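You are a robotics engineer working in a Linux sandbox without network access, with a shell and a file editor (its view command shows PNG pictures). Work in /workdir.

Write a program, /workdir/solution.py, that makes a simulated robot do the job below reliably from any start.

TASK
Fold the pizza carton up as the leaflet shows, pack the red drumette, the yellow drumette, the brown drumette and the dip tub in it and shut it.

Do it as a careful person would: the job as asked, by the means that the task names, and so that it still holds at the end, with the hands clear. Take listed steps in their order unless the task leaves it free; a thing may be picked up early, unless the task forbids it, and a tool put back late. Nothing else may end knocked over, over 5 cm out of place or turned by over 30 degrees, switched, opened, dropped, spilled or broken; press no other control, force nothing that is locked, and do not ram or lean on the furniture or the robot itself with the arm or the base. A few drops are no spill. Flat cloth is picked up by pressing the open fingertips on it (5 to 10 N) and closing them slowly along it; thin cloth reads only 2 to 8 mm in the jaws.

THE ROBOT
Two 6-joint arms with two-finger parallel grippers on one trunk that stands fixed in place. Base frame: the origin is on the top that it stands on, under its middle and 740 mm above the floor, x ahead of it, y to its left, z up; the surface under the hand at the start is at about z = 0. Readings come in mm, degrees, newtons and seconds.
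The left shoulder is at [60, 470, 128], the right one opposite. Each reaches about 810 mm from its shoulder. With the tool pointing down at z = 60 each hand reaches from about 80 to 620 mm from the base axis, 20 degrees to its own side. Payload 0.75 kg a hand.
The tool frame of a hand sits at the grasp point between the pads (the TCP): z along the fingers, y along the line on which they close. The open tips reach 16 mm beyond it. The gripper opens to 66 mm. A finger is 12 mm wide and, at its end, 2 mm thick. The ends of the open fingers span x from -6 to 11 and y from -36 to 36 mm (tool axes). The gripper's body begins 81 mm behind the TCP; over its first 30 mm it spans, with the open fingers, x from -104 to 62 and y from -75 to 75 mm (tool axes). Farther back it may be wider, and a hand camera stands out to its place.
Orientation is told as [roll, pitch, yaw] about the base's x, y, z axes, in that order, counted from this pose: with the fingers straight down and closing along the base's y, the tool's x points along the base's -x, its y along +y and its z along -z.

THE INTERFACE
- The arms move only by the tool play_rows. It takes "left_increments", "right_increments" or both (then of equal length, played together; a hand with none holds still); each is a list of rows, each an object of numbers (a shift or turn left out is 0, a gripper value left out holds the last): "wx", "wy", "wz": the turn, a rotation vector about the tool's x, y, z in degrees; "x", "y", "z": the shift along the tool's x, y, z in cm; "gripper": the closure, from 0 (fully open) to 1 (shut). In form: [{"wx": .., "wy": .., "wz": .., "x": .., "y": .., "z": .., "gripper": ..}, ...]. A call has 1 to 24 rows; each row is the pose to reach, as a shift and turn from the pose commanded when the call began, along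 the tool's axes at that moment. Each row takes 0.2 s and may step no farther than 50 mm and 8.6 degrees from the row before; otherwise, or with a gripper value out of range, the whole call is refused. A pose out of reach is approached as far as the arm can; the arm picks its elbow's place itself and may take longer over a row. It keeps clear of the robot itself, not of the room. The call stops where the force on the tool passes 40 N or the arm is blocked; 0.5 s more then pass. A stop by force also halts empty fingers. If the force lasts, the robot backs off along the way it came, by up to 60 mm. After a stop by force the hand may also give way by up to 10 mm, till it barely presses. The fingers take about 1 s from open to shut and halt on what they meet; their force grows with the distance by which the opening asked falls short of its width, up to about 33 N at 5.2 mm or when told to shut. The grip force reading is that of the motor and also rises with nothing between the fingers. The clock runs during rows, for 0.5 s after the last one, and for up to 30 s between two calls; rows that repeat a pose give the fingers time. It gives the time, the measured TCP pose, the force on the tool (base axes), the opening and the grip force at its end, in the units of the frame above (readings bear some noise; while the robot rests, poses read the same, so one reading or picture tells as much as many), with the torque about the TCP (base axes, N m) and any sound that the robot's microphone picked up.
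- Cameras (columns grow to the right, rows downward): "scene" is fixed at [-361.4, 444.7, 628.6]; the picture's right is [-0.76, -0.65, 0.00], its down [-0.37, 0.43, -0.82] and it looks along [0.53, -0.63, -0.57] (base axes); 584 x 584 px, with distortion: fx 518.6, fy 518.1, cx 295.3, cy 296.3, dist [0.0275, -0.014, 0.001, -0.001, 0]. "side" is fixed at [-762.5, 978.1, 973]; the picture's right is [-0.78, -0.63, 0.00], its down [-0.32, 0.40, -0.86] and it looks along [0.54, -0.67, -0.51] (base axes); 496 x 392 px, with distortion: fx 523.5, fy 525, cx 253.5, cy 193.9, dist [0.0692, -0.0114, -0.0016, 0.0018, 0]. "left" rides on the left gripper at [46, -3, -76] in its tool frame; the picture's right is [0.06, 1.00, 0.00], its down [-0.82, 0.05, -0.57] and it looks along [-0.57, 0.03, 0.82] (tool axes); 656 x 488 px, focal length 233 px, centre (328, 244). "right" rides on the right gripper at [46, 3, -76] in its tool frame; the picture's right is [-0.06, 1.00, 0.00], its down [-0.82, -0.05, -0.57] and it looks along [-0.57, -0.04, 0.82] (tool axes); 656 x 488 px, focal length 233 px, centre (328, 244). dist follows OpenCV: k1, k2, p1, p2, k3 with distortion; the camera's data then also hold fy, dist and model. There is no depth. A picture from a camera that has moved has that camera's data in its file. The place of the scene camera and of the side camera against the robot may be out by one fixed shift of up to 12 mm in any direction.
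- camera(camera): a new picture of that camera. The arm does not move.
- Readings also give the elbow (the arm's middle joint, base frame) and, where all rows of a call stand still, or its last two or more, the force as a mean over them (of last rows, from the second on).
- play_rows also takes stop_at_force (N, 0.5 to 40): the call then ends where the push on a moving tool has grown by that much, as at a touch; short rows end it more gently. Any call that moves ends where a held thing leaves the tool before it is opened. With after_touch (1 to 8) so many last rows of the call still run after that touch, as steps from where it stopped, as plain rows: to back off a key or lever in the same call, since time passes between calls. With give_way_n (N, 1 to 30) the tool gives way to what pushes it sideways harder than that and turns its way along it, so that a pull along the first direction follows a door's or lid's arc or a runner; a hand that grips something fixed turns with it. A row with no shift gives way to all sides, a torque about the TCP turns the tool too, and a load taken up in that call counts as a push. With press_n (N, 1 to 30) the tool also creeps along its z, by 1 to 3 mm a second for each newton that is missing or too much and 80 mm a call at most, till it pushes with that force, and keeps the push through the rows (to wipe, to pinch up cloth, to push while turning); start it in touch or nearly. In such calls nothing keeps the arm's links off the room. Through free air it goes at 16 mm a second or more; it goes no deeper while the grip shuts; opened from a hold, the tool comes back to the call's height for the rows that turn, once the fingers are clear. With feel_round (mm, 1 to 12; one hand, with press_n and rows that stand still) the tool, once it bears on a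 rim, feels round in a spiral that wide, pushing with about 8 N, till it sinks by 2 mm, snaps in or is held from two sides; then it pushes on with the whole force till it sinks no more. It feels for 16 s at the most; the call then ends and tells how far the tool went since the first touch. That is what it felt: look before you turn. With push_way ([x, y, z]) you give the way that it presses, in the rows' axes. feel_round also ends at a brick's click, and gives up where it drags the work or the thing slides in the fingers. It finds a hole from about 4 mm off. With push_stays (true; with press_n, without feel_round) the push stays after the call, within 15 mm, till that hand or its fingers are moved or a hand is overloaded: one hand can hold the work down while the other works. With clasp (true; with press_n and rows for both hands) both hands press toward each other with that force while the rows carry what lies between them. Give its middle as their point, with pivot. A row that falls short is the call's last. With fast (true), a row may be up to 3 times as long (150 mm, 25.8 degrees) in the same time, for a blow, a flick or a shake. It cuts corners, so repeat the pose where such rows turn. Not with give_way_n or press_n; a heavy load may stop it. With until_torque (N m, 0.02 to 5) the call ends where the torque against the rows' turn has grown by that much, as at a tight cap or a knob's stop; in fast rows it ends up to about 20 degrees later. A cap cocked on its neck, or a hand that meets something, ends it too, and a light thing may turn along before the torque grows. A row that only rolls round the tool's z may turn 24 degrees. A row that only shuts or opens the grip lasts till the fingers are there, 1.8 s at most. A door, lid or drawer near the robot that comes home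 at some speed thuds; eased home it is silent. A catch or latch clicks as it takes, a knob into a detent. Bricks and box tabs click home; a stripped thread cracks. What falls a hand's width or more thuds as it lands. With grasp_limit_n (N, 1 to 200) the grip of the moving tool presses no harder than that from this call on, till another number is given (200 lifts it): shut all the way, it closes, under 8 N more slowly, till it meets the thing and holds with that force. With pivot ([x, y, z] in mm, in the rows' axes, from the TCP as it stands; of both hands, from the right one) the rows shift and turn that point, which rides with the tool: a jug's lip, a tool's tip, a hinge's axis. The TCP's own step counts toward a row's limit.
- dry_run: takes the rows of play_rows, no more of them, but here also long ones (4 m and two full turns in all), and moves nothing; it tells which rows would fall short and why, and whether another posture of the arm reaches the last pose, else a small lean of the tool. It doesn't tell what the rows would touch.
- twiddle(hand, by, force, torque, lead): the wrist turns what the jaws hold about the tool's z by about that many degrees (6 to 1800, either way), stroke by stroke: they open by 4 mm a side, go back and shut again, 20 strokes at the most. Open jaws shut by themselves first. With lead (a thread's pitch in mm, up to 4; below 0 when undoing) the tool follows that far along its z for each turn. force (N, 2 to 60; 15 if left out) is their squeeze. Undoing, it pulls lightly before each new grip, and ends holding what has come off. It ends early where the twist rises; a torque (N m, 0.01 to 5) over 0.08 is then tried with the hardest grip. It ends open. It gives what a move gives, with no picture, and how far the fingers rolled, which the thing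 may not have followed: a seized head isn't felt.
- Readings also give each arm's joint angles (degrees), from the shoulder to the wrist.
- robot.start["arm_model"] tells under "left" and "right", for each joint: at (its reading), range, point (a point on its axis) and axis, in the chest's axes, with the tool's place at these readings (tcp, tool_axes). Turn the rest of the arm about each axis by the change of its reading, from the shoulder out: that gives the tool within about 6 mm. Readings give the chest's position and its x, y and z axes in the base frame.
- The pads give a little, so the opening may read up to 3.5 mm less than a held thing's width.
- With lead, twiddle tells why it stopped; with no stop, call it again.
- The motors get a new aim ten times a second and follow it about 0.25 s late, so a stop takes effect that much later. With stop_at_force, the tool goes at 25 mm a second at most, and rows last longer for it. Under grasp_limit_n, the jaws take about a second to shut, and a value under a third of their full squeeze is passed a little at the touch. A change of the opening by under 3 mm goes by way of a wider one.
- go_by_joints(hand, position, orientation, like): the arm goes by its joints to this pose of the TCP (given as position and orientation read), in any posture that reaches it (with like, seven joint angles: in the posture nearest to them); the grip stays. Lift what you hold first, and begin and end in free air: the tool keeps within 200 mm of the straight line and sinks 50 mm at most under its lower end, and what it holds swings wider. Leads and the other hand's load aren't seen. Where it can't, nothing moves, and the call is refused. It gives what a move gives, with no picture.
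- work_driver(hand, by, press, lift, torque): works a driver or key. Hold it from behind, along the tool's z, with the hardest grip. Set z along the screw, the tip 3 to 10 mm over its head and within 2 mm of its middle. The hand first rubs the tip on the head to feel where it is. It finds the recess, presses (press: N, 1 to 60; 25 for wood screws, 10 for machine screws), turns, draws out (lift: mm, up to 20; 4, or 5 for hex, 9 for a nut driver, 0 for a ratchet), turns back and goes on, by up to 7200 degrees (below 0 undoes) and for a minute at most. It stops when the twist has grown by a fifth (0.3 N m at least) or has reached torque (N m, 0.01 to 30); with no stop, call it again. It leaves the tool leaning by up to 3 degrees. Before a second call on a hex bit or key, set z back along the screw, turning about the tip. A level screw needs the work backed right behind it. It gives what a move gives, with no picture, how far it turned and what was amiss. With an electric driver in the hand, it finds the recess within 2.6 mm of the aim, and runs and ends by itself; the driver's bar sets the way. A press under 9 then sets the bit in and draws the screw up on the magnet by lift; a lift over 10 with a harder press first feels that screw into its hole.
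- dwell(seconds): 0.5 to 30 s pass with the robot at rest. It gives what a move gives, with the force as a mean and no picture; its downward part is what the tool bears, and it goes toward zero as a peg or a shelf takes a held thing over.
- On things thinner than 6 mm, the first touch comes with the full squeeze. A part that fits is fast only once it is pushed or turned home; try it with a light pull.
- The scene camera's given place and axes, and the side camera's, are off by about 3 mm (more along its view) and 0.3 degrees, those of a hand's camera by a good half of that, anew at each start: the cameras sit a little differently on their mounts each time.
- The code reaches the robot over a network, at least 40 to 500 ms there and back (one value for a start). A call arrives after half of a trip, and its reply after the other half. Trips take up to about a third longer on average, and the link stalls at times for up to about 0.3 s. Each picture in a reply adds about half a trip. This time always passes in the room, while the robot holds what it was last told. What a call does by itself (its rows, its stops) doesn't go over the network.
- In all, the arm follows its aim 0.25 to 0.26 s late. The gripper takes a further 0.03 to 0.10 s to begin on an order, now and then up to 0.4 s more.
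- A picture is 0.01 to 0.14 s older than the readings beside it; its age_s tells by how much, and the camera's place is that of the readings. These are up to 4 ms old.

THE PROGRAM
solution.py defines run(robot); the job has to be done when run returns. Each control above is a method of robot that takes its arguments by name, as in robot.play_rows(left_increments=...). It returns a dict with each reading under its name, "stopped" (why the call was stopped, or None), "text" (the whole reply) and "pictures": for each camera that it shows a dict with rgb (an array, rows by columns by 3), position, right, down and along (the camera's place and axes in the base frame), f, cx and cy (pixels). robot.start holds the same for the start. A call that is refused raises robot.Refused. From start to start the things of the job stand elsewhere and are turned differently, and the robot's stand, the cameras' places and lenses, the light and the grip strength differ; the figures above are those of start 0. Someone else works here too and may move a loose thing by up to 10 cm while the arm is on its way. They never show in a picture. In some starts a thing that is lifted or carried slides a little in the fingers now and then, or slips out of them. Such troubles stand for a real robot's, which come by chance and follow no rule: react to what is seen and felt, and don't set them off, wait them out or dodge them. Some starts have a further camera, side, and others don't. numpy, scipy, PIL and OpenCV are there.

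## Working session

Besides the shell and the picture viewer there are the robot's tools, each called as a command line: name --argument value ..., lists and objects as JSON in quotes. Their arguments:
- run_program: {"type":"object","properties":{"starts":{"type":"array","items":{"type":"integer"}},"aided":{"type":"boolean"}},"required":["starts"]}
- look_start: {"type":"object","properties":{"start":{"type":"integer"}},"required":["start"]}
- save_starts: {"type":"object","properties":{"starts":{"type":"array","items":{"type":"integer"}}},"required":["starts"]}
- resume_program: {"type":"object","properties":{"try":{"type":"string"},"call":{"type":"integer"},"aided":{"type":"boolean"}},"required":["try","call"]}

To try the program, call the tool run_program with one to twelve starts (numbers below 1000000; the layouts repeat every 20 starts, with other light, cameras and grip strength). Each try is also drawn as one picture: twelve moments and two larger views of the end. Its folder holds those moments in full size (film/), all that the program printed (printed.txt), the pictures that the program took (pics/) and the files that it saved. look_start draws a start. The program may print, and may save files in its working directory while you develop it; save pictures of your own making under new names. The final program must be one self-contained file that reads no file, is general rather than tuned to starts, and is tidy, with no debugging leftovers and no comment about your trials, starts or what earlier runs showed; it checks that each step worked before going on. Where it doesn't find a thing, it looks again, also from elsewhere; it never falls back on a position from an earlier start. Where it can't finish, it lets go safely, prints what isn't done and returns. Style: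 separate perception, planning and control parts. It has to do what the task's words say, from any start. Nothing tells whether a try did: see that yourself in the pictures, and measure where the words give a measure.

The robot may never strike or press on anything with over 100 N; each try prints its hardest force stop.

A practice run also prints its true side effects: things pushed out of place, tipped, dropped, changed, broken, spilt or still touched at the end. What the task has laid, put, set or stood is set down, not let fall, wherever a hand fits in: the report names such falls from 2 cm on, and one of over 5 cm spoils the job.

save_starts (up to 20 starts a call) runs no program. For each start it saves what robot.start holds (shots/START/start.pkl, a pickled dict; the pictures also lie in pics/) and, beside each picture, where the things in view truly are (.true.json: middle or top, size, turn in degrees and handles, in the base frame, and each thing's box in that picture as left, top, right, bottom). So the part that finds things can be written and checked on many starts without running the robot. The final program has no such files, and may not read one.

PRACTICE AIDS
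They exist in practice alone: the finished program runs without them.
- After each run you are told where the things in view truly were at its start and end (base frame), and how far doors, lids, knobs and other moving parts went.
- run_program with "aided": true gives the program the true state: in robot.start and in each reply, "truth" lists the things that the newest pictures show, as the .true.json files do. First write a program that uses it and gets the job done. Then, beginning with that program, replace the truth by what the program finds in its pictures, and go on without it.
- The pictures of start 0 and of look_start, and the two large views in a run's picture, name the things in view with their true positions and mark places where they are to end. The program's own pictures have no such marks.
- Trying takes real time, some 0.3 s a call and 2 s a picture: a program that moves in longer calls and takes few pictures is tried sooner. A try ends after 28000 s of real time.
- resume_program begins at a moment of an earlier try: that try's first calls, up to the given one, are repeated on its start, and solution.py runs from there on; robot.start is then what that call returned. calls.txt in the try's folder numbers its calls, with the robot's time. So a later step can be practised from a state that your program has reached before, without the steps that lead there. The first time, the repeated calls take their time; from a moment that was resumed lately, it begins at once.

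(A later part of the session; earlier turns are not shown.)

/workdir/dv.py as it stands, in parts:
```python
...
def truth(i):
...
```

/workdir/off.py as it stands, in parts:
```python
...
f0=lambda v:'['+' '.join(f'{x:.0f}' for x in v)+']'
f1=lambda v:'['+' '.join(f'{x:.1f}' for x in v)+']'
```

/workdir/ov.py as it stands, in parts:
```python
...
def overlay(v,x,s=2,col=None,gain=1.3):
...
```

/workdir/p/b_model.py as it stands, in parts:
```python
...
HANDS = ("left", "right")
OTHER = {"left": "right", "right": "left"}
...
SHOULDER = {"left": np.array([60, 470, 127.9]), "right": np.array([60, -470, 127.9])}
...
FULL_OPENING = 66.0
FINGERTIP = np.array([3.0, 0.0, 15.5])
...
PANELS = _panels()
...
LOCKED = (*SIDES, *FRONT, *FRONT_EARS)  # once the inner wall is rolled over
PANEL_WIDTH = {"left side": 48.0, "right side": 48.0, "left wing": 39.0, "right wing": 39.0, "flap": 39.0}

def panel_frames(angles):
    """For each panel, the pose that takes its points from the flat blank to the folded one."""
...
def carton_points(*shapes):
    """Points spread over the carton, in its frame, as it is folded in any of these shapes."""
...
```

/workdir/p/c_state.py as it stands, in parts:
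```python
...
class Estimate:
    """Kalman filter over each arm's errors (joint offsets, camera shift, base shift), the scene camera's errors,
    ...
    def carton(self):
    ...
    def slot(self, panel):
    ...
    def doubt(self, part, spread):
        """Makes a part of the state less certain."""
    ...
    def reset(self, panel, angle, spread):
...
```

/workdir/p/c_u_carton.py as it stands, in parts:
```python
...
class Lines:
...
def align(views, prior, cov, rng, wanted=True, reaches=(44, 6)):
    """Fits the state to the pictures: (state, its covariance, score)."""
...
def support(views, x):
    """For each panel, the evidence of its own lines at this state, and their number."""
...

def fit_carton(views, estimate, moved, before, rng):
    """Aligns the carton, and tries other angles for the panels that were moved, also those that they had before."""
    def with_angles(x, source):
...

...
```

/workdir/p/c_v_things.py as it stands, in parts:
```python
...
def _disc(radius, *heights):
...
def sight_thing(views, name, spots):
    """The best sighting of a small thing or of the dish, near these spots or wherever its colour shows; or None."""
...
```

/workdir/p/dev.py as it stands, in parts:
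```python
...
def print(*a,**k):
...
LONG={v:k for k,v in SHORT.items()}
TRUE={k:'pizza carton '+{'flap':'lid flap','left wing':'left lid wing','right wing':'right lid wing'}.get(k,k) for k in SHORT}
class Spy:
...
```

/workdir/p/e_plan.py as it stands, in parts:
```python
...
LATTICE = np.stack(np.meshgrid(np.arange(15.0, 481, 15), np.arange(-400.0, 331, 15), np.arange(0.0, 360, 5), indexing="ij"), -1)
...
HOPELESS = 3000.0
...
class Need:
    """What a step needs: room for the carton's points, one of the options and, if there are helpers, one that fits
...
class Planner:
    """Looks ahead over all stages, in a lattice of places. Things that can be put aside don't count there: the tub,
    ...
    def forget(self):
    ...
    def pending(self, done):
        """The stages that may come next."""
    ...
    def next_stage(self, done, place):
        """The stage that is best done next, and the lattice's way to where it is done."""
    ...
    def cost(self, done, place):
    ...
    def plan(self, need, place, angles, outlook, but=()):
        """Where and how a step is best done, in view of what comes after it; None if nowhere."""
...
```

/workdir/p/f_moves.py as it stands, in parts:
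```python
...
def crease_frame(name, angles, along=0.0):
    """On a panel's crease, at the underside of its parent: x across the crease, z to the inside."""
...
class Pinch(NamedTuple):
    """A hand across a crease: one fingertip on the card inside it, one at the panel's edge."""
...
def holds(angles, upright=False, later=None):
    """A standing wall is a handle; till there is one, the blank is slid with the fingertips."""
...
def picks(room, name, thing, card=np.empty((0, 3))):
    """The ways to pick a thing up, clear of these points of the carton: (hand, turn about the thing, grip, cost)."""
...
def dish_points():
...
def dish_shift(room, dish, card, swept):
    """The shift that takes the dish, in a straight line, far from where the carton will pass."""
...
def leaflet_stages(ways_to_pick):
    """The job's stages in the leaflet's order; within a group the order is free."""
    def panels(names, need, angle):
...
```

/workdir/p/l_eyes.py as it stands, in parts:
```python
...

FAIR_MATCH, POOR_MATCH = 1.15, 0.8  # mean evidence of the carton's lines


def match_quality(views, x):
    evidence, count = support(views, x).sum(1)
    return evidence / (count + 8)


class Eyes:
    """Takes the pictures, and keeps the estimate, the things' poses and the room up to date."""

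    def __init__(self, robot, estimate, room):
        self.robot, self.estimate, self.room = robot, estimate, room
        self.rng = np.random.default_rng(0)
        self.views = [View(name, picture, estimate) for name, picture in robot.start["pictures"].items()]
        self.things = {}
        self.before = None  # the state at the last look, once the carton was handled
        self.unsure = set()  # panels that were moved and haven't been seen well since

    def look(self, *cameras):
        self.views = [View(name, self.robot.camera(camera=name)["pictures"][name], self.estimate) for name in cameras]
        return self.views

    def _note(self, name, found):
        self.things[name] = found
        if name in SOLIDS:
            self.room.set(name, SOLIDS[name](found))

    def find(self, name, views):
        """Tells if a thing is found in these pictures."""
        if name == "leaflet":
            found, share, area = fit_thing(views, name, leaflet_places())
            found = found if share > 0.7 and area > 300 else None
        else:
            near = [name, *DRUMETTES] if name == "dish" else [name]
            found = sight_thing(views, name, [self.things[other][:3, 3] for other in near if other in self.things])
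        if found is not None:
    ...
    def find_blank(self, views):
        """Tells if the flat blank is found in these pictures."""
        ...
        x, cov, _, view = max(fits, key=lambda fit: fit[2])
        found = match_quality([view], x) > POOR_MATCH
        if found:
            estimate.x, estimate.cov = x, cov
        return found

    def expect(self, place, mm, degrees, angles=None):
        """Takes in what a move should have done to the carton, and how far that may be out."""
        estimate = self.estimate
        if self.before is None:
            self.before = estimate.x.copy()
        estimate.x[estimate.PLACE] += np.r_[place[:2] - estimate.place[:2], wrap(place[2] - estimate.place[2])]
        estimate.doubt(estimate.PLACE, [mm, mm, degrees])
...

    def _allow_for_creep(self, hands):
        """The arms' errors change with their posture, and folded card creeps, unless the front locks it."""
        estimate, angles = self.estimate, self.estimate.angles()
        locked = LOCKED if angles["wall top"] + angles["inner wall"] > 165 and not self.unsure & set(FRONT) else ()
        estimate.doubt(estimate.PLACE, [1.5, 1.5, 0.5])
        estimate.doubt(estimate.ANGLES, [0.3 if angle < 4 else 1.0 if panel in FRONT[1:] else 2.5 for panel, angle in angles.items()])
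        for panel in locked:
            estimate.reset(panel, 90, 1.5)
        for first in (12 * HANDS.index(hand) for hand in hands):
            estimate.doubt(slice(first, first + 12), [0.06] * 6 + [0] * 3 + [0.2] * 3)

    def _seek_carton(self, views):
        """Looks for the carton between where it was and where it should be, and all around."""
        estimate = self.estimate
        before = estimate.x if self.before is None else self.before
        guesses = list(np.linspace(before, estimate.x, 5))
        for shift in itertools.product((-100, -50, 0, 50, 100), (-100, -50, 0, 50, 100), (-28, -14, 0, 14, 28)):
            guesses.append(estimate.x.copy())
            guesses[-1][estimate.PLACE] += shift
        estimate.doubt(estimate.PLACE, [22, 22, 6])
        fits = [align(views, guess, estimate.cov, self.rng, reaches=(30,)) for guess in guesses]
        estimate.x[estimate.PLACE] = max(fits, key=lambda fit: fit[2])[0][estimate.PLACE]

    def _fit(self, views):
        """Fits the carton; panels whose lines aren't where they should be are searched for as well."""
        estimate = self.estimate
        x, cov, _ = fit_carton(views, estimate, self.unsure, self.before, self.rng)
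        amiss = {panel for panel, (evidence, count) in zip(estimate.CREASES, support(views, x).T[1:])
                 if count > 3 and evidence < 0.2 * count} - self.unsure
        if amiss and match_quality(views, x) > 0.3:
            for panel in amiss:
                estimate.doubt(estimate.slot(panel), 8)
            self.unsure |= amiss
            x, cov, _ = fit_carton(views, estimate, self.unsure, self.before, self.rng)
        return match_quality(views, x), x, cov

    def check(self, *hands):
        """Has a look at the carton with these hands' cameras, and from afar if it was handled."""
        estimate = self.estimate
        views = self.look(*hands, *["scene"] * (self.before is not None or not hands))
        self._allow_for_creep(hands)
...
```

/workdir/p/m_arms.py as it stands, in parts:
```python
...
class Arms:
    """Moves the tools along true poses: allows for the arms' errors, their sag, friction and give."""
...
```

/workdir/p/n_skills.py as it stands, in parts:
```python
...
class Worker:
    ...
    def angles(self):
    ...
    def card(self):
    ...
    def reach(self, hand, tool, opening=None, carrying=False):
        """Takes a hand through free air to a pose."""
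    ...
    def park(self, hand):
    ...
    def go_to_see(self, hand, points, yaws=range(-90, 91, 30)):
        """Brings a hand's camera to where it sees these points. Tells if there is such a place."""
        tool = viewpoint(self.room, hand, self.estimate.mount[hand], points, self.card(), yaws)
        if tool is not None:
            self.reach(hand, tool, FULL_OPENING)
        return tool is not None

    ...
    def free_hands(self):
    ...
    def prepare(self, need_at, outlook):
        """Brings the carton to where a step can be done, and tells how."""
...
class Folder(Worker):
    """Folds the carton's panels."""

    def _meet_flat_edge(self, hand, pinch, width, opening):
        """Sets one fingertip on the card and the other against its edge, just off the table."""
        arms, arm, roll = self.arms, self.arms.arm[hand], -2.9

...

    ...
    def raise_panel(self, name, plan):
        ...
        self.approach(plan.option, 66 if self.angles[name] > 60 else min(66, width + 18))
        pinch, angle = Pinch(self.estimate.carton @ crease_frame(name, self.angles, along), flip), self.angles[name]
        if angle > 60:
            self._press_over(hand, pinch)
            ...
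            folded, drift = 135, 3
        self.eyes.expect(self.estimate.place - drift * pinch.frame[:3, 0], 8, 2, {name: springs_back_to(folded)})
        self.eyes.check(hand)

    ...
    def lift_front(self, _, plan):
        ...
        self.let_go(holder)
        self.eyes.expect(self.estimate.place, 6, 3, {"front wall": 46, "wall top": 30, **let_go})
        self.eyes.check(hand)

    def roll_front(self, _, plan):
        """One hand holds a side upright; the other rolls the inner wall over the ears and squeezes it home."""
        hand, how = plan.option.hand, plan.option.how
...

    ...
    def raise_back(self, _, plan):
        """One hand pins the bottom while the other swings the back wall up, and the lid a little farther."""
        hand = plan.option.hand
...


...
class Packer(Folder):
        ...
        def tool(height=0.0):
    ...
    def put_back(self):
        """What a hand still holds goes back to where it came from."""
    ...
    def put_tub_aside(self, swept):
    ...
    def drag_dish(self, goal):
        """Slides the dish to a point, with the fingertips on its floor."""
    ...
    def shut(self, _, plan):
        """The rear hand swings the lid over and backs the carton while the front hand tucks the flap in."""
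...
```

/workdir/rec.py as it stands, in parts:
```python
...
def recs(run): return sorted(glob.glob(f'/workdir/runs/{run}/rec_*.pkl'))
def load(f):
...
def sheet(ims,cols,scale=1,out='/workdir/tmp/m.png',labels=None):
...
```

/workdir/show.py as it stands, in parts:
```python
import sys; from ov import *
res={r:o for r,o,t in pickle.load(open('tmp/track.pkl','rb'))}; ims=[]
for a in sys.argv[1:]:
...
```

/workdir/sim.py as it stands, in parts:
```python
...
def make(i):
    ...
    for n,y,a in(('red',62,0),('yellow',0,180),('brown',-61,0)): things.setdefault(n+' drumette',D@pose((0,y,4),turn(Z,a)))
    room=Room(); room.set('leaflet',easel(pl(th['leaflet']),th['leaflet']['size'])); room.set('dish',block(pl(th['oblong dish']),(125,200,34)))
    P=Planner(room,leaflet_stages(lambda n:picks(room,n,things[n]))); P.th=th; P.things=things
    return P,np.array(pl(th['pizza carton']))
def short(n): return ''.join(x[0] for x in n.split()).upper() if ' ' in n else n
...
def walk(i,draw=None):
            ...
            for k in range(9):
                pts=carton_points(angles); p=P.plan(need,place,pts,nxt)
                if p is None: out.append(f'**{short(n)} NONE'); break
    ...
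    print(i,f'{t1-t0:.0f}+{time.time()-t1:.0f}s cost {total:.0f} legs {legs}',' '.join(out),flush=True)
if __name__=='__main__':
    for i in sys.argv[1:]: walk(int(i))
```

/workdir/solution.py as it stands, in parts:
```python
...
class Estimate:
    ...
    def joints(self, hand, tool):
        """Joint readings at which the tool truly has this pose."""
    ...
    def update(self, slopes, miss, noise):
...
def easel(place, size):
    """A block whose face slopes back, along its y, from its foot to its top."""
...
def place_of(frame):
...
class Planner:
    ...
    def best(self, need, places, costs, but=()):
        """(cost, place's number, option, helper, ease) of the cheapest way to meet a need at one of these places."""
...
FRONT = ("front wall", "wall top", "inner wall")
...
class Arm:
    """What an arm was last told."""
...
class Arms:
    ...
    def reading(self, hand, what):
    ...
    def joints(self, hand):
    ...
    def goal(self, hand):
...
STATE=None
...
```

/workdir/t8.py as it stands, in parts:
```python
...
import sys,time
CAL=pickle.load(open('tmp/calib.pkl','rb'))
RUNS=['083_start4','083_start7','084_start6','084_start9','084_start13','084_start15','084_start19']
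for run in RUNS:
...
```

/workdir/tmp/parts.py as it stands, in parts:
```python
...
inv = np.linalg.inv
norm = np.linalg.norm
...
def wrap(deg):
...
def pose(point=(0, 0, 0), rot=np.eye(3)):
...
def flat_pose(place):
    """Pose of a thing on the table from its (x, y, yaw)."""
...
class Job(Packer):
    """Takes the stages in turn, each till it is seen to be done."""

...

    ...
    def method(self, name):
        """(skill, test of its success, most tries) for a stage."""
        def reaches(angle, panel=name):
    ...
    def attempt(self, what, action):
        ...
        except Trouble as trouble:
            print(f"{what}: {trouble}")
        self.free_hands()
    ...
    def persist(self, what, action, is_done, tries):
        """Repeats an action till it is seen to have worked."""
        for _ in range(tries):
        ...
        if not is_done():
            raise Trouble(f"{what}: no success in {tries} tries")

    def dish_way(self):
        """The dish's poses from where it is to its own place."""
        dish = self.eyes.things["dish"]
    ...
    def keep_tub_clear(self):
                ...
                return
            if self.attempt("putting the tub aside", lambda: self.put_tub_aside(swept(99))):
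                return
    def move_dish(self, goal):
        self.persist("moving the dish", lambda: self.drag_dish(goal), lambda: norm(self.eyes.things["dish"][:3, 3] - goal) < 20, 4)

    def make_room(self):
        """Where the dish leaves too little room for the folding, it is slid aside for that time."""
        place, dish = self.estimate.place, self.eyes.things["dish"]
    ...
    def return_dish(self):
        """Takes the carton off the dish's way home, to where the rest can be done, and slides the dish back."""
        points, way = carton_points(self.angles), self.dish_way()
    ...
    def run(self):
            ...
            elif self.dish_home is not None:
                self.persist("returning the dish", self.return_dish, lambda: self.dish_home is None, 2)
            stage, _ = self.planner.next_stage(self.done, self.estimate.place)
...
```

```bash
cd /workdir; cat > p/o_job.py <<'E'


# ======================================================================================
# The job
# ======================================================================================

LOOKOUTS = [np.array([x, y, 0.0]) for y in (0, -220, 220, -440, 440) for x in (150, 380)]


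class Job(Packer):
    """Takes the stages in turn, each till it is seen to be done."""

    def __init__(self, arms, eyes, room):
        super().__init__(arms, eyes, Planner(room, leaflet_stages(self.ways_to_pick)))
        self.done, self.dish_home = [], None

    def ways_to_pick(self, name):
        thing = self.eyes.things[name]
        return picks(self.room, name, thing, self.card()) or picks(self.room, name, thing)

    def search(self, what, is_found, near=()):
        """Looks with the hands, first near these points and then all over the table."""
        for spot in [*near, *LOOKOUTS]:
            for hand in sorted(HANDS, key=lambda hand: norm(SHOULDER[hand] - spot)):
                if self.go_to_see(hand, spot + _disc(70, 0)) and is_found(hand):
                    return
        raise Trouble(f"the {what} is nowhere to be seen")

    def locate(self, name, views):
        """Finds a thing in these pictures, or else in new ones from elsewhere."""
        if not self.eyes.find(name, views):
            near = [self.eyes.things[other][:3, 3] for other in (name, "dish") if other in self.eyes.things]
            self.search(name, lambda hand: self.eyes.find(name, self.eyes.look(hand, "scene")), near)

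    def survey(self):
        """Finds everything, and learns the arms' errors from looks at the blank with the wrists turned."""
        eyes, things = self.eyes, ("leaflet", TUB, *DRUMETTES, "dish")
        views = eyes.views
        for name in things:
            eyes.find(name, views)
        if not eyes.find_blank([view for view in views if view.name != "side"]):
            self.search("carton", lambda hand: eyes.find_blank(eyes.look(hand, "scene")))
        self.parked = dict.fromkeys(HANDS, True)
        views = [view for view in views if view.name in HANDS]
        for hand in reversed(HANDS):
            for yaw in (0, -70, 70):
                if self.go_to_see(hand, self.card(), (yaw - 25, yaw, yaw + 25)) and self.sees_carton(hand):
                    views += eyes.views
            self.park(hand)
        views += eyes.look("scene")
        for name in things:
            self.locate(name, views)

    def sees_carton(self, *hands):
        try:
            self.eyes.check(*hands)
            return True
        except Trouble:
            return False

    def seen_angle(self, panel):
        """A panel's angle; if the last look left it in doubt, after a look from a better place."""
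        for hand in sorted(HANDS, key=lambda hand: norm(SHOULDER[hand][:2] - self.estimate.place[:2])):
            points = apply(self.estimate.carton @ panel_frames(self.angles)[panel], np.pad(PANELS[panel]["outline"], ((0, 0), (0, 1))))
            if panel in self.eyes.unsure and self.go_to_see(hand, points):
                self.sees_carton(hand)
        return self.angles[panel]

    def method(self, name):
        """(skill, test of its success, most tries) for a stage."""
        def reaches(angle):
            return lambda: self.seen_angle(name) > angle

        if name in BERTHS:
            return self.pack, lambda: name in self.eyes.packed, 7
        if name.endswith("ear"):
            return self.fold_ear, reaches(82 if "back" in name else 58), 4
        return {"side": (self.raise_panel, reaches(57), 12), "wing": (self.raise_panel, reaches(86), 14),
                "flap": (self.raise_panel, reaches(37), 10), "front wall": (self.lift_front, reaches(25), 4),
                "inner wall": (self.roll_front, reaches(75), 4), "tabs": (self.press_front, lambda: self.arms.clicks > 1, 3),
                "back wall": (self.raise_back, reaches(15), 4), "lid": (self.shut, reaches(83), 4),
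                }[name if "wall" in name else name.split()[-1]]

    def recover(self, touched):
        """Frees the hands and has a fresh look at the carton and at the panels and things that were handled."""
        self.put_back()
        self.free_hands()
        self.eyes.expect(self.estimate.place, 12, 5, {panel: angle for panel, angle in self.angles.items() if panel in touched})
        if not self.sees_carton(*(hand for hand in HANDS if not self.parked[hand])):
            self.search("carton", self.sees_carton, [self.estimate.carton[:3, 3]])
        for name in self.eyes.things.keys() & touched:
            self.locate(name, self.eyes.views)

    def attempt(self, what, action, touched):
        """Tells if an action ran its course; recovers if it didn't."""
        for tries, step in enumerate([action] + [lambda: self.recover(touched)] * 3):
            try:
                step()
                return tries == 0
            except Trouble as trouble:
                print(f"{what}: {trouble}")
        raise Trouble(f"{what}: no way to go on")

    def persist(self, what, action, is_done, tries, touched):
        """Repeats an action till it is seen to have worked."""
        for _ in range(tries):
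            if is_done():
                return
            self.attempt(what, action, touched)
        if not is_done():
            raise Trouble(f"{what}: no success in {tries} tries")

    def dish_way(self):
        """The dish's poses from where it is to its own place."""
        dish = self.eyes.things["dish"]
        return [] if self.dish_home is None else pose(np.linspace(dish[:3, 3], self.dish_home, 8), dish[:3, :3])

    def keep_tub_clear(self):
        def swept(stages):
            return np.vstack([self.planner.swept(self.done, self.estimate.place, stages),
                              *(apply(dish, dish_points())[:, :2] for dish in self.dish_way())])

        self.eyes.find(TUB, self.eyes.views)
        for _ in range(6):
            if norm(swept(2) - self.eyes.things[TUB][:2, 3], axis=1).min() > 48:
                return
            if self.attempt("putting the tub aside", lambda: self.put_tub_aside(swept(99)), {TUB}):
                return

    def move_dish(self, goal):
        self.persist("moving the dish", lambda: self.drag_dish(goal), lambda: norm(self.eyes.things["dish"][:3, 3] - goal) < 20, 4,
                     {"dish", *DRUMETTES})

    def make_room(self):
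        """Where the dish leaves too little room for the folding, it is slid aside for that time."""
        place, dish = self.estimate.place, self.eyes.things["dish"]
        if self.planner.cost([], place) > 650:
            roomier = Planner(self.room, self.planner.groups, without_dish=True)
            if roomier.cost([], place) < self.planner.cost([], place) - 250:
                self.planner = roomier
                self.keep_tub_clear()
                shift = dish_shift(self.room, dish, self.card(), roomier.swept([], place))
                if shift is not None:
                    self.dish_home = dish[:3, 3].copy()
                    self.move_dish(self.dish_home + shift)
                self.planner = Planner(self.room, self.planner.groups)

    def return_dish(self):
        """Takes the carton off the dish's way home, to where the rest can be done, and slides the dish back."""
        points, way = carton_points(self.angles), self.dish_way()
        self.room.set("dish", *map(dish_solid, way))
        in_the_way = self.room.lattice_gaps(LATTICE, points, tuple(set(self.room.things) - {"dish"})) < 25
        self.room.set("dish", dish_solid(way[-1]))
        self.planner.forget()
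        outlook = self.planner.outlook(self.done) + 5 * HOPELESS * in_the_way
        self.room.set("dish", dish_solid(way[0]))
        self.prepare(lambda angles: Need(points, holds(angles)), outlook)
        self.move_dish(self.dish_home)
        self.dish_home = None

    def work(self):
        while self.planner.pending(self.done):
            if self.angles["back wall"] < 15:
                self.keep_tub_clear()
            elif self.dish_home is not None:
                self.persist("returning the dish", self.return_dish, lambda: self.dish_home is None, 2, {"dish"})
            stage, _ = self.planner.next_stage(self.done, self.estimate.place)
            skill, is_done, tries = self.method(stage.name)
            outlook = self.planner.outlook([*self.done, stage])
            self.persist(stage.name, lambda: skill(stage.name, self.prepare(stage.need, outlook)), is_done, tries,
                         {stage.name, *stage.leaves})
            self.done.append(stage)

    def withdraw(self):
        """Sets down what is held and takes both hands away."""
        for step in (self.put_back, self.free_hands, *(functools.partial(self.park, hand) for hand in HANDS)):
            try:
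                step()
            except Trouble as trouble:
                print(f"withdrawing: {trouble}")

    def undone(self):
        return [stage.name for group in self.planner.groups for stage in group if stage not in self.done]


def run(robot):
    estimate, room = Estimate(robot.start), Room()
    job = Job(Arms(robot, estimate), Eyes(robot, estimate, room), room)
    try:
        job.survey()
        job.make_room()
        job.work()
    except Trouble as trouble:
        print(f"Giving up. {trouble}")
    job.withdraw()
    print(f"Not done: {', '.join(job.undone())}." if job.undone() else "The carton is folded, packed and shut.")
E
python3 - <<'E'
def sub(f,*pairs):
    s=open(f).read()
    for a,b in pairs:
        assert s.count(a)==1,(f,a,s.count(a)); s=s.replace(a,b)
    open(f,'w').write(s)
sub('p/l_eyes.py',('''        self.things = {}
''','''        self.things, self.packed = {}, set()
'''),('''        self.things[name] = found
        if name in SOLIDS:
            self.room.set(name, SOLIDS[name](found))
''','''        self.things[name] = found
        x, y, _ = apply(inv(self.estimate.carton), found[:3, 3])
        self.packed.discard(name)
        if abs(x) < 70 and abs(y) < 62 and self.estimate.angles()["front wall"] > 80:
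            self.packed.add(name)
        elif name in SOLIDS:
            self.room.set(name, SOLIDS[name](found))
'''))
sub('p/n_skills.py',('''        if tool is not None:
            self.reach(hand, tool, FULL_OPENING)''','''        if tool is not None:
            self.park(OTHER[hand])
            self.reach(hand, tool, FULL_OPENING)'''))
sub('p/o_job.py',('''        self.parked = dict.fromkeys(HANDS, True)
''',''))
sub('sim.py',("easel(pl(th['leaflet']),th['leaflet']['size'])","leaflet_solid(flat_pose(pl(th['leaflet'])))"),("p=P.plan(need,place,pts,nxt)","p=P.plan(need,place,angles,nxt)"))
E
cat > track.py <<'E'
# replays recorded runs through Eyes; a check that goes wrong is reset to the truth
import sys,time; from t1 import *
from multiprocessing import Pool
RUNS=['083_start4','083_start7','084_start6','084_start9','084_start13','084_start15','084_start19']
SH=lambda n:''.join(x[0] for x in n.split()).upper() if ' ' in n else n[:3]
CAL=pickle.load(open('tmp/calib.pkl','rb'))
class Bot:
    start={'pictures':{}}
    def camera(s,camera): return {'pictures':s.r['pics']}
class NoRoom:
    def set(*a): pass
def one(run):
    e=None; out=[]; t0=time.time(); last=None; bot=Bot()
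    for k,f in enumerate(recs(run)[:LIM]):
        r=bot.r=load(f)
        if e is None: e=estimate(r); e.cov[:24,:24]=r['cov'][:24,:24]*2; e.doubt(e.PLACE,[2,2,.5]); last=r; eyes=Eyes(bot,e,NoRoom()); eyes.before=e.x.copy()
        if r['what']!='check': continue
        if r['exp']:
            pl,mm,deg,moved=r['exp']; d=np.array(pl)-last['place']; d[2]=wrap(d[2]); eyes.expect(e.place+d,mm,deg,moved)
        moved=set(eyes.unsure); t1=time.time(); note=''
        try: eyes.check(r['hand'])
        except Trouble: note='LOST'
        last=r; x=e.x.copy(); vs=eyes.views; dt=time.time()-t1
        T=x.copy(); T[e.PLACE]=r['place']; T[e.ANGLES]=[r['angles'].get(c,0) for c in e.CREASES]; err=x-T; err[32]=wrap(err[32]); err[33:]*=['pizza carton '+{'flap':'lid flap','left wing':'left lid wing','right wing':'right lid wing'}.get(c,c) in r['live'] for c in e.CREASES]; a,b=e.slot('wall top'),e.slot('inner wall'); err[a]+=err[b]; err[b]=0
        rel=np.zeros(3)
        if f in CAL:
            q=r['q'][r['hand']]; tip=lambda x: apply(inv(flat_pose(x[30:33]))@e.tool(r['hand'],q,x),FINGERTIP+60*Z); rel=tip(x)-tip(CAL[f])
        if r['exp'] and x[e.slot('back wall')]<15:
            F=sight_thing(vs,TUB,[eyes.things[TUB][:3,3]] if TUB in eyes.things else [])
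            if F is not None:
                eyes.things[TUB]=F
                if norm(F[:2,3]-r['things'][TUB]['centre'][:2])>15: note+=f" TUB{f0(F[:2,3]-r['things'][TUB]['centre'][:2])}"
        out.append(dict(f=f,n=r['n'],hand=r['hand'],err=err,sd=np.sqrt(np.abs(np.diag(e.cov))),s=match_quality(vs,x),x=x,T=T,moved=moved,rel=rel,dt=dt,note=note))
        if norm(err[30:32])>14 or abs(err[32])>4: e.x[e.PLACE]=T[e.PLACE]; out[-1]['note']+=' PLACE'+f0(err[30:33])
        bad=np.abs(err[33:])>9; e.x[33:][bad]=T[33:][bad]
    return run,out,(time.time()-t0)/len(out)
def report(res,detail=True):
    for run,out,t in res:
        E=np.array([o['err'] for o in out]); R=np.array([o['rel'] for o in out]); A=np.abs(E[:,33:]).max(1)
        print(run,len(out),f'{t:.1f}s place',f1(np.percentile(norm(E[:,30:32],axis=1),[50,90,100])),'yaw',f1(np.percentile(np.abs(wrap(E[:,32])),[50,90,100])),'rel',f1(np.percentile(norm(R,axis=1),[50,90,100])),'ang',f1(np.percentile(A,[50,90,100])),'q',f1(np.percentile([o['s'] for o in out],[0,10,50])))
        if detail: print('    ',' | '.join(f"{o['n']}{o['hand'][0]} q{o['s']:.1f} {o['dt']:.0f}s{o['note']}"+(f" rel{norm(o['rel']):.0f}" if norm(o['rel'])>4 else '')+''.join(f" {SH(c)}{'*' if c in o['moved'] else ''}{o['T'][33+i]:.0f}>{o['x'][33+i]:.0f}~{o['sd'][33+i]:.0f}" for i,c in enumerate(Estimate.CREASES) if abs(o['err'][33+i])>9) for o in out if np.abs(o['err'][33:]).max()>9 or norm(o['rel'])>4 or o['note'] or o['dt']>15))
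if __name__=='__main__':
    LIM=int(sys.argv[1]); runs=[RUNS[int(i)] for i in sys.argv[2:]] or RUNS
    with Pool(2) as p: res=p.map(one,runs,1)
    pickle.dump(res,open('tmp/track.pkl','wb')); report(res)
E
cat > t9.py <<'E'
from rec import *; from off import *
import dv,time
from multiprocessing import Pool
def one(i):
    class B: start=dv.start(i)
    th=dv.truth(i); e=Estimate(B.start); eyes=Eyes(B,e,None); t0=time.time(); ok=eyes.find_blank([v for v in eyes.views if v.name!='side']); t=th['pizza carton']; d=e.place-[*t['centre'][:2],t['yaw']]; d[2]=wrap(d[2])
    return f"{i} {ok} {f0(d)} q{match_quality([v for v in eyes.views if v.name=='scene'],e.x):.2f} {time.time()-t0:.0f}s"
with Pool(2) as p: print(' | '.join(p.map(one,range(20),1)))
E
export OMP_NUM_THREADS=1; python3 t9.py; time python3 track.py 999 2 5 0 4
```

```text
0 True [-8 -4 -0] q1.53 4s | 1 True [-7 -9 -0] q1.53 4s | 2 True [10 -5 -0] q1.54 4s | 3 True [-10 -3 1] q1.67 4s | 4 True [8 1 -0] q1.72 4s | 5 True [-1 0 -0] q1.56 4s | 6 True [-2 1 0] q1.58 4s | 7 True [-6 -0 -0] q1.24 4s | 8 True [4 -7 0] q1.57 3s | 9 True [-9 -11 -0] q1.59 4s | 10 True [-2 11 -0] q1.64 4s | 11 True [6 -1 0] q1.62 4s | 12 True [-6 1 -0] q1.64 4s | 13 True [-3 9 -0] q1.60 4s | 14 True [11 -16 0] q1.15 4s | 15 True [-6 9 0] q1.76 4s | 16 True [-3 11 -0] q1.67 4s | 17 True [1 -1 -1] q1.81 4s | 18 True [2 2 -1] q1.34 4s | 19 True [-10 -1 -0] q1.64 4smultiprocessing.pool.RemoteTraceback: 
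"""
Traceback (most recent call last):
  File "/workdir/track.py", line 21, in one
    try: eyes.check(r['hand'])
         ~~~~~~~~~~^^^^^^^^^^^
  File "/workdir/tmp/parts.py", line 1691, in check
    best = self._fit(views)
  File "/workdir/tmp/parts.py", line 1676, in _fit
    x, cov, _ = fit_carton(views, estimate, self.unsure, self.before, self.rng)
                ~~~~~~~~~~^^^^^^^^^^^^^^^^^^^^^^^^^^^^^^^^^^^^^^^^^^^^^^^^^^^^^
  File "/workdir/tmp/parts.py", line 661, in fit_carton
    bases = [best] + [with_angles(best, before)] * (before is not None and np.abs(before - best)[slots].sum() > abs(before - best)[slot] + 15)
                     ~~~~~~~~~~~~~~~~~~~~~~~~~~~~^~~~~~~~~~~~~~~~~~~~~~~~~~~~~~~~~~~~~~~~~~~~~~~~~~~~~~~~~~~~~~~~~~~~~~~~~~~~~~~~~~~~~~~~~~~~~
TypeError: can't multiply sequence by non-int of type 'numpy.bool'
"""

The above exception was the direct cause of the following exception:

Traceback (most recent call last):
  File "/workdir/track.py", line 44, in <module>
    with Pool(2) as p: res=p.map(one,runs,1)
                           ~~~~~^^^^^^^^^^^^
TypeError: can't multiply sequence by non-int of type 'numpy.bool'

real	0m37.539s
user	0m46.405s
sys	0m1.044s
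```

```bash
cd /workdir; python3 - <<'E'
f='p/c_u_carton.py'; s=open(f).read()
a="""        bases = [best] + [with_angles(best, before)] * (before is not None and np.abs(before - best)[slots].sum() > abs(before - best)[slot] + 15)
"""
b="""        bases = [best]
        if before is not None and any(abs(before[other] - best[other]) > 15 for other in slots if other != slot):
            bases.append(with_angles(best, before))
"""
assert a in s; open(f,'w').write(s.replace(a,b))
E
export OMP_NUM_THREADS=1; (time python3 track.py 999 2 5 0 4) > tmp/track.out 2>&1 &
cat > p/dev.py <<'E'

# ---------------------------------------------------------------- dev
import pickle,base64,traceback,time
LOG=open('log.txt','w')
def log(*a): _print(*a,file=LOG,flush=True,end='; ')
_print=print
def print(*a,**k): log('PRINT',str(a[0]).replace('the force on the tool passed its limit at','force').split('(the readings')[0][:90])
def f1(v): return '['+' '.join(f'{x:.1f}' for x in v)+']'
def f0(v): return '['+' '.join(f'{x:.0f}'.replace('-0','0') if abs(x)<.5 else f'{x:.0f}' for x in v)+']'
SHORT={'left side':'LS','right side':'RS','left front ear':'LFE','right front ear':'RFE','left back ear':'LBE','right back ear':'RBE','front wall':'FW','wall top':'WT','inner wall':'IW','back wall':'BW','lid':'LID','flap':'FL','left wing':'LW','right wing':'RW'}
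TRUE={k:'pizza carton '+{'flap':'lid flap','left wing':'left lid wing','right wing':'right lid wing'}.get(k,k) for k in SHORT}
def short(n): return SHORT.get(n,n[:3])
class Spy:
    """robot wrapper that keeps the newest truth and counts calls"""
    def __init__(s,robot,n=0):
        s.r=robot; s.start=robot.start; s.Refused=robot.Refused; s.th={}; s.n=n; s.now={}; s.keep(robot.start)
    def keep(s,r):
        t={t['name']:t for t in r.get('truth') or []}; s.now.update(t); s.th.update(t); return r
    def __getattr__(s,k):
        def call(**a):
            if k!='camera': s.now={}
            r=getattr(s.r,k)(**a); s.n+=1
            extra={k:str(v)[:70] for k,v in r.items() if k not in('text','truth','pictures','time_s','stopped') and not k.startswith(('left_','right_','chest','left joints','right joints','stops so','stopped in')) and v}
            if extra: log('!',s.n,*extra.values())
            return s.keep(r)
        return call
    def angles(s): return {k:s.th[v]['now'] for k,v in TRUE.items() if v in s.th}
    def place(s):
        t=s.th.get('pizza carton'); return np.array([*t['centre'][:2],t['yaw']],float) if t else None
    def tr(s):
        t=s.now.get('pizza carton'); o=''
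        if t: o+=f"C{f0(t['centre'])} y{t['yaw']%360:.0f} "+(f"t{t['tilt']} " if t['tilt'] else '')
        return o+' '.join(f"{SHORT[k]}{s.now[v]['now']:.0f}" for k,v in TRUE.items() if v in s.now and abs(s.now[v]['now'])>1.5)
class DevEyes(Eyes):
    said=None
    def record(s,what,pre):
        r=s.robot; pics={v.name:{**v.picture,'rgb':cv2.imencode('.png',v.picture['rgb'])[1].tobytes()} for v in s.views}; a=s.job.arms
        pickle.dump(dict(n=r.n,what=what,pics=pics,pre=pre,x=s.estimate.x.copy(),mount=s.estimate.mount,place=r.place(),angles=r.angles(),live=list(r.now),seen=dict(s.things),
            things={n:t for n,t in r.th.items() if 'carton' not in n},q={h:a.joints(h) for h in HANDS}),open(f'rec_{r.n:04d}.pkl','wb'))
    def check(s,*hands):
        e=s.estimate; r=s.robot; pre=(e.x.copy(),e.cov.copy(),s.before,set(s.unsure)); t0=time.process_time()
        try: super().check(*hands)
        finally: s.record('check',pre)
        A=e.angles(); T={k:v for k,v in r.angles().items() if TRUE[k] in r.now}; o=[]; s.said=s.said or dict.fromkeys(A,0)
        for k,a in A.items():
            bad=k in T and abs(T[k]-a)>6 and not(k in FRONT[1:] and a>60)
            if abs(a-s.said[k])>7 or bad: o.append(f'{SHORT[k]}{a:.0f}'+(f'({T[k]:.0f})' if bad else '')+'?'*(k in s.unsure)); s.said[k]=a
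        if 'pizza carton' in r.now:
            d=e.place-r.place(); d[2]=wrap(d[2])
            if norm(d[:2])>9 or abs(d[2])>2.5: o.append('err'+f0(d))
        d=e.place-pre[0][e.PLACE]
        if norm(d[:2])>22 or abs(d[2])>7: o.append('surprise'+f0(d))
        q=match_quality(s.views,e.x)
        if q<1.15: o.append(f'q{q:.1f}')
        if time.process_time()-t0>25: o.append(f'{time.process_time()-t0:.0f}s')
        if o: log(r.n,*o)
        s.job.dump()
    def spot(s,hand,name,*others):
        try: super().spot(hand,name,*others)
        finally: s.record(name,None)
        log(s.robot.n,s.tell(name))
    def tell(s,name):
        t=s.robot.th.get('oblong dish' if name=='dish' else name); p=place_of(s.things[name])
        if not t: return name[:3]+'@'+f0(p)
        d=p-[*t['centre'][:2],t['yaw']]; d[2]=0 if name==TUB else wrap(2*d[2])/2 if name=='dish' else wrap(d[2])
        return name[:3]+(f0(d) if norm(d)>5 else '')+(f" tilt{t['tilt']}" if t['tilt'] and t['tilt']>8 else '')
class DevJob(Job):
    def dump(s):
        a=s.arms; reply={k:v for k,v in a.reply.items() if k not in('pictures','truth','text')}; e=s.eyes
        st=(a.robot.n,s.estimate.__dict__,{h:x.__dict__ for h,x in a.arm.items()},reply,a.robot.th,[x.name for x in s.done],s.dish_home,s.parked,a.clicks,e.things,e.packed,e.unsure,s.held)
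        open(f'state_{a.robot.n}.txt','w').write(base64.b64encode(pickle.dumps(st)).decode())
    def state(s,h):
        Ci=inv(s.estimate.carton); T=s.arms.tool(h); G=s.arms.goal(h); rd=lambda k:s.arms.reading(h,k)
        return f"{h[0].upper()}{f0(apply(Ci@T,FINGERTIP))} e{f0(Ci[:3,:3]@(T[:3,3]-G[:3,3]))} F{f0(Ci[:3,:3]@rd('wrist_force'))} o{rd('opening')} g{rd('gripper_force'):.0f}"
def make_job(robot,state):
    spy=Spy(robot); room=Room()
    if state is None: est=Estimate(robot.start); arms=Arms(spy,est); eyes=DevEyes(spy,est,room); w=DevJob(arms,eyes,room)
    else:
        est=Estimate.__new__(Estimate); arms=Arms.__new__(Arms); arms.robot=spy; arms.estimate=est; arms.arm={}
        spy.n,est.__dict__,arm,arms.reply,th,names,home,parked,arms.clicks,things,packed,unsure,held=pickle.loads(base64.b64decode(state)); spy.th={**th,**spy.th}
        for h in HANDS: arms.arm[h]=Arm.__new__(Arm); arms.arm[h].__dict__=arm[h]
        eyes=DevEyes(spy,est,room); w=DevJob(arms,eyes,room); eyes.things,eyes.packed,eyes.unsure,w.held,w.dish_home,w.parked=things,packed,unsure,held,home,parked
        for n in SOLIDS:
            if n not in packed and not(held and held[0]==n): room.set(n,SOLIDS[n](things[n]))
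        st={x.name:x for g in w.planner.groups for x in g}; w.done=[st[n] for n in names]
    eyes.job=w; plan0=Planner.plan; said=[None]
    def plan(*a):
        p=plan0(*a)
        t='none' if p is None else f">{f0(p.way[-1])}" if len(p.way)>1 else f"{p.option.hand[0]}{str(p.option.how if not isinstance(p.option.how,tuple) else [x for x in p.option.how if np.isscalar(x)]).replace(' ','')}{short(p.helper.how) if p.helper and isinstance(p.helper.how,str) else ''}"
        if t!=said[0]: log(t+(f' {p.ease:.2f}' if p and p.ease<.7 else ''))
        said[0]=t; return p
    Planner.plan=plan
    return w
def trace_all(w,test=lambda paths:True,only=None):
    mv=w.arms.move
    def move(paths,*a,**k):
        try: return mv(paths,*a,**k)
        finally:
            if test(paths):
                t=w.arms.robot.tr()
                if only: t=' '.join(x for x in t.replace(' -','_-').split() if x.startswith(only))
                log(w.arms.robot.n,' '.join(w.state(h)+f' p{w.arms.arm[h].push:.0f}' for h in paths),'|',t)
    w.arms.move=move
def fine(w,keep,n=2,least=3,cam='scene'):
    mv=w.move
    def move(h,steps,**k):
        if len(steps)<least: return mv(h,steps,**k)
        for i in range(0,len(steps),n):
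            mv(h,steps[i:i+n],**k)
            if cam: w.arms.robot.camera(camera=cam)
            log(w.arms.robot.n,w.state(h),'|',*[x for x in w.arms.robot.tr().replace(' -','_-').split() if x.startswith(keep)])
    w.move=move
def guarded(w,body):
    t0=time.time()
    try: body()
    except Trouble as t: log('END',t)
    except Exception: log(traceback.format_exc()[-900:])
    log('done',[short(x.name) for x in w.done][-1:],w.arms.robot.n,f'{time.time()-t0:.0f}s cpu {time.process_time():.0f}')
E
cat > exp/full.py <<'E'
def run(robot):
    w=make_job(robot,STATE)
    def body():
        if not STATE:
            w.survey(); log(*[w.eyes.tell(n) for n in w.eyes.things]); w.dump(); w.make_room()
        w.work(); w.withdraw()
    guarded(w,body)
E
cat > mk2.sh <<'E'
#!/bin/bash
# mk2.sh exp.py [statefile]
cd /workdir
{ cat p/[a-z]_*.py p/dev.py
if [ -n "$2" ]; then echo "STATE='$(cat $2)'"; else echo "STATE=None"; fi; cat $1; } > solution.py; python3 -m py_compile solution.py
E
./mk2.sh exp/full.py; cat last.sh; wait; cat tmp/track.out
```

```text
#!/bin/bash
ls -d /workdir/runs/* | sort -t/ -k4 -n | tail -1
Still running in the background as job /tmp/bash_jobs.1000/0d4aab3997da (pid 10902).
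```

```bash
cd /workdir; cat tmp/track.out
```

```text
084_start6 104 4.1s place [1.7 2.6 4.3] yaw [0.3 0.7 1.3] rel [1.5 2.9 14.4] ang [2.4 7.6 60.9] q [0.6 1.2 1.4]
     88r q1.6 1s LS10>1~1 | 247l q1.5 21s | 266l q1.6 41s FW*90>99~1 | 271l q1.2 3s WT*78>77~6 RFE90>100~2 | 293l q1.5 17s WT*86>127~5 | 304r q1.5 3s WT*86>78~4 | 309r q1.6 17s | 328r q1.5 0s rel10 | 348r q1.4 0s RW11>-1~1 | 603r q1.4 0s rel9 | 607r q1.4 0s rel14 | 732r q0.9 47s rel5 lid*67>56~1 fla*35>93~1 | 734r q0.8 32s fla35>96~1 | 736r q0.6 28sLOST | 738r q0.6 36sLOST
084_start15 134 5.0s place [2.4 3.3 4.2] yaw [0.2 0.5 0.9] rel [1.3 2.5 5.0] ang [2.1 4.0 49.7] q [1.1 1.2 1.5]
     122l q1.7 37s | 166l q1.7 34s | 181l q1.7 32s | 196l q1.7 35s | 211l q1.7 38s | 226l q1.6 36s | 288l q1.7 41s | 384r q1.6 0s LS54>38~3 | 509l q1.5 25s | 530l q1.5 4s RFE86>62~1 | 539l q1.3 40s | 544l q1.2 12s WT*78>79~6 RFE*90>109~1 | 549l q1.3 5s WT*90>79~6 | 564r q1.5 17s WT*90>83~4 | 568r q1.2 3s rel5 WT*90>89~5 | 933r q1.2 60s | 944r q1.1 43s BW*87>98~1 fla*87>38~8
083_start4 84 3.8s place [1.3 2.2 3.0] yaw [0.3 0.7 1.3] rel [1.9 3.0 4.4] ang [3.2 6.3 11.0] q [1.2 1.3 1.5]
     48r q1.7 1s LS10>1~1 | 197l q1.5 25s | 215l q1.5 19s | 224l q1.7 38s | 228l q1.3 7s RFE90>101~2 | 242r q1.3 3s LFE*90>99~4 | 247r q1.6 19s | 262r q1.6 21s | 516r q1.6 0s rel4
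084_start13 54 3.9s place [3.3 4.0 5.6] yaw [0.4 0.7 0.8] rel [1.0 1.4 2.0] ang [2.6 16.7 137.6] q [0.9 1.3 1.4]
     261l q1.5 18s | 289r q1.3 2s RFE87>69~1 | 298r q0.9 57s FW*68>120~1 WT*47>138~5 RFE*85>122~8 | 303l q1.3 3s FW50>68~3 WT*43>47~5 RS73>88~1 RFE*76>85~9 LS71>82~3 | 309r q1.2 47s LFE77>92~1 | 318r q1.2 5s RS73>92~3 | 341r q1.4 1s RS72>96~3 | 352l q1.4 1s RFE74>84~4 | 370r q1.3 1s RS72>92~3

real	14m41.582s
user	26m33.766s
sys	0m8.581s
```

```bash
cd /workdir; python3 - <<'E'
def sub(f,*pairs):
    s=open(f).read()
    for a,b in pairs:
        assert s.count(a)==1,(f,a,s.count(a)); s=s.replace(a,b)
    open(f,'w').write(s)
s=open('p/c_u_carton.py').read(); a=s.index('def fit_carton')
s=s[:a]+'''def match_quality(views, x):
    evidence, count = support(views, x).sum(1)
    return evidence / (count + 8)


def fit_carton(views, estimate, moved, before, rng):
    """Aligns the carton: (quality, state, covariance). Where a panel's lines aren't borne out, other angles are
    tried for it, also with the other moved panels as they were before."""
    def in_doubt(panel):
        evidence, count = support(views, best)[:, list(PANELS).index(panel)]
        return evidence < 1.1 * max(count, 3) if panel in moved else count > 3 and evidence < 0.2 * count

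    def worth(fit):
        return fit[2] - np.minimum(np.abs(fit[0] - estimate.x)[estimate.ANGLES] / 5, 6).sum()

    x, cov, score = align(views, estimate.x, estimate.cov, rng)
    best, slots = x, [estimate.slot(panel) for panel in moved]
    for panel in filter(in_doubt, estimate.CREASES) if match_quality(views, x) > 0.1 else []:
        slot = estimate.slot(panel)
        near, bases = 2 * cov, np.array([best, best])
        near[[*slots, slot], [*slots, slot]] += 16
        bases[1, slots] = before[slots]
        guesses = np.repeat(bases[:1 + (np.delete(np.abs(bases[1] - best), slot).max() > 15)], 12, 0)
        guesses[:, slot] = np.resize([best[slot], *range(3, 140, 13)], len(guesses))
        best = max((align(views, guess, near, rng, reaches=(20,)) for guess in guesses), key=worth)[0]
    changed = estimate.ANGLES.start + np.nonzero(np.abs(best - x)[estimate.ANGLES] > 5)[0]
    if len(changed):
        prior, spread = estimate.x.copy(), estimate.cov.copy()
        prior[changed] = best[changed]
        spread[changed, changed] += 16
        x, cov, _ = max((x, cov, score), align(views, prior, spread, rng), key=worth)
    return match_quality(views, x), x, cov
'''
open('p/c_u_carton.py','w').write(s)
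s=open('p/l_eyes.py').read(); a=s.index('    def _allow_for_creep')
s=s[:a]+'''    def _allow_for_creep(self, hands):
        """The arms' errors change with their posture, and folded card creeps, unless the front locks it."""
        estimate, angles = self.estimate, self.estimate.angles(self.before)
        creep = 2.5 if self.handled else 1.0
        estimate.doubt(estimate.PLACE, [1.5, 1.5, 0.5])
        estimate.doubt(estimate.ANGLES, [0.3 if angle < 4 else 1.0 if panel in FRONT[1:] else creep for panel, angle in angles.items()])
        for panel in LOCKED if angles["wall top"] + angles["inner wall"] > 165 else ():
            estimate.reset(panel, 90, 1.5)
            self.unsure.discard(panel)
        for first in (12 * HANDS.index(hand) for hand in hands):
            estimate.doubt(slice(first, first + 12), [0.06] * 6 + [0] * 3 + [0.2] * 3)

    def _fit(self, views):
        return fit_carton(views, self.estimate, self.unsure, self.before, self.rng)

    def _seek(self, views):
        """Looks for the carton between where it was and where it should be, and all around."""
        estimate = self.estimate
        expected = estimate.x.copy(), estimate.cov.copy()
        guesses = list(np.linspace(self.before, estimate.x, 5))
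        for shift in itertools.product((-100, -50, 0, 50, 100), (-100, -50, 0, 50, 100), (-20, 0, 20)):
            guesses.append(estimate.x.copy())
            guesses[-1][estimate.PLACE] += shift
        estimate.doubt(estimate.PLACE, [22, 22, 8])
        fits = [align(views, guess, estimate.cov, self.rng, reaches=(30,)) for guess in guesses]
        estimate.x[estimate.PLACE] = max(fits, key=lambda fit: fit[2])[0][estimate.PLACE]
        fit = self._fit(views)
        estimate.x, estimate.cov = expected
        return fit

    def check(self, *hands):
        """Has a look at the carton with these hands' cameras, and from afar if it was handled or seems to have moved."""
        estimate = self.estimate
        views = self.look(*hands, "scene") if self.handled or not hands else self.look(*hands)
        self._allow_for_creep(hands)
        best = self._fit(views)
        if best[0] < FAIR_MATCH and views[-1].name != "scene":
            self.views = views = views + self.look("scene")
            best = self._fit(views)
        if best[0] < FAIR_MATCH:
            best = max(best, self._seek(views), key=lambda fit: fit[0])
        if best[0] < POOR_MATCH:
            raise Trouble("the carton isn't seen")
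        _, estimate.x, estimate.cov = best
        self.before, self.handled = estimate.x.copy(), False
        self.unsure = {panel for panel in self.unsure if estimate.spread(panel) > 4}
'''
open('p/l_eyes.py','w').write(s)
sub('p/l_eyes.py',('''1.15, 0.8  # mean evidence of the carton's lines


def match_quality(views, x):
    evidence, count = support(views, x).sum(1)
    return evidence / (count + 8)
''','''1.0, 0.6  # mean evidence of the carton's lines
'''),('''        self.before = None  # the state at the last look, once the carton was handled
''','''        self.before, self.handled = estimate.x.copy(), False  # the state at the last look; was the carton touched since?
'''),('''        if self.before is None:
            self.before = estimate.x.copy()
''','''        self.handled = True
'''),('''        found = match_quality([view], x) > POOR_MATCH
        if found:
            estimate.x, estimate.cov = x, cov
''','''        found = match_quality([view], x) > 0.8
        if found:
            estimate.x, estimate.cov, self.before = x, cov, x.copy()
'''))
sub('p/n_skills.py',('''        pinch, angle = Pinch(self.estimate.carton @ crease_frame(name, self.angles, along), flip), self.angles[name]
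''','''        pinch = Pinch(self.estimate.carton @ crease_frame(name, self.angles, along), flip)
        angle, share = max(self.angles[name], 9.0 * (name in self.creased)), 1.0
'''),('''        self.eyes.expect(self.estimate.place - drift''','''        self.creased = {name} if share > 0.9 else set()
        self.eyes.expect(self.estimate.place - drift'''),
('''    """Folds the carton's panels."""
''','''    """Folds the carton's panels."""

    creased = frozenset()  # a panel that was felt to bend; the cameras can hardly tell a slight bend from none
'''))
sub('track.py',('; eyes.before=e.x.copy()','; eyes.handled=True'))
sub('p/dev.py',('s.before,set(s.unsure))','s.before,set(s.unsure),s.handled)'),('q<1.15','q<1.0'))
E
cat > show.py <<'E'
from ov import *
import sys
res=pickle.load(open('tmp/track.pkl','rb')); ims=[]
for a in sys.argv[1:]:
    st,n=a.split('@'); o=[o for run,out,t in res if run.endswith('start'+st) for o in out if o['n']==int(n)][0]; r=load(o['f']); e=estimate(r); e.x=o['x']
    ims+=[overlay(View(r['hand'],r['pics'][r['hand']],e),o['T'],1.1),overlay(View('scene',r['pics']['scene'],e),o['T'],1.4)]
sheet(ims,2)
E
python3 show.py 6@732 13@298 13@309
```

```text
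(no output)
```

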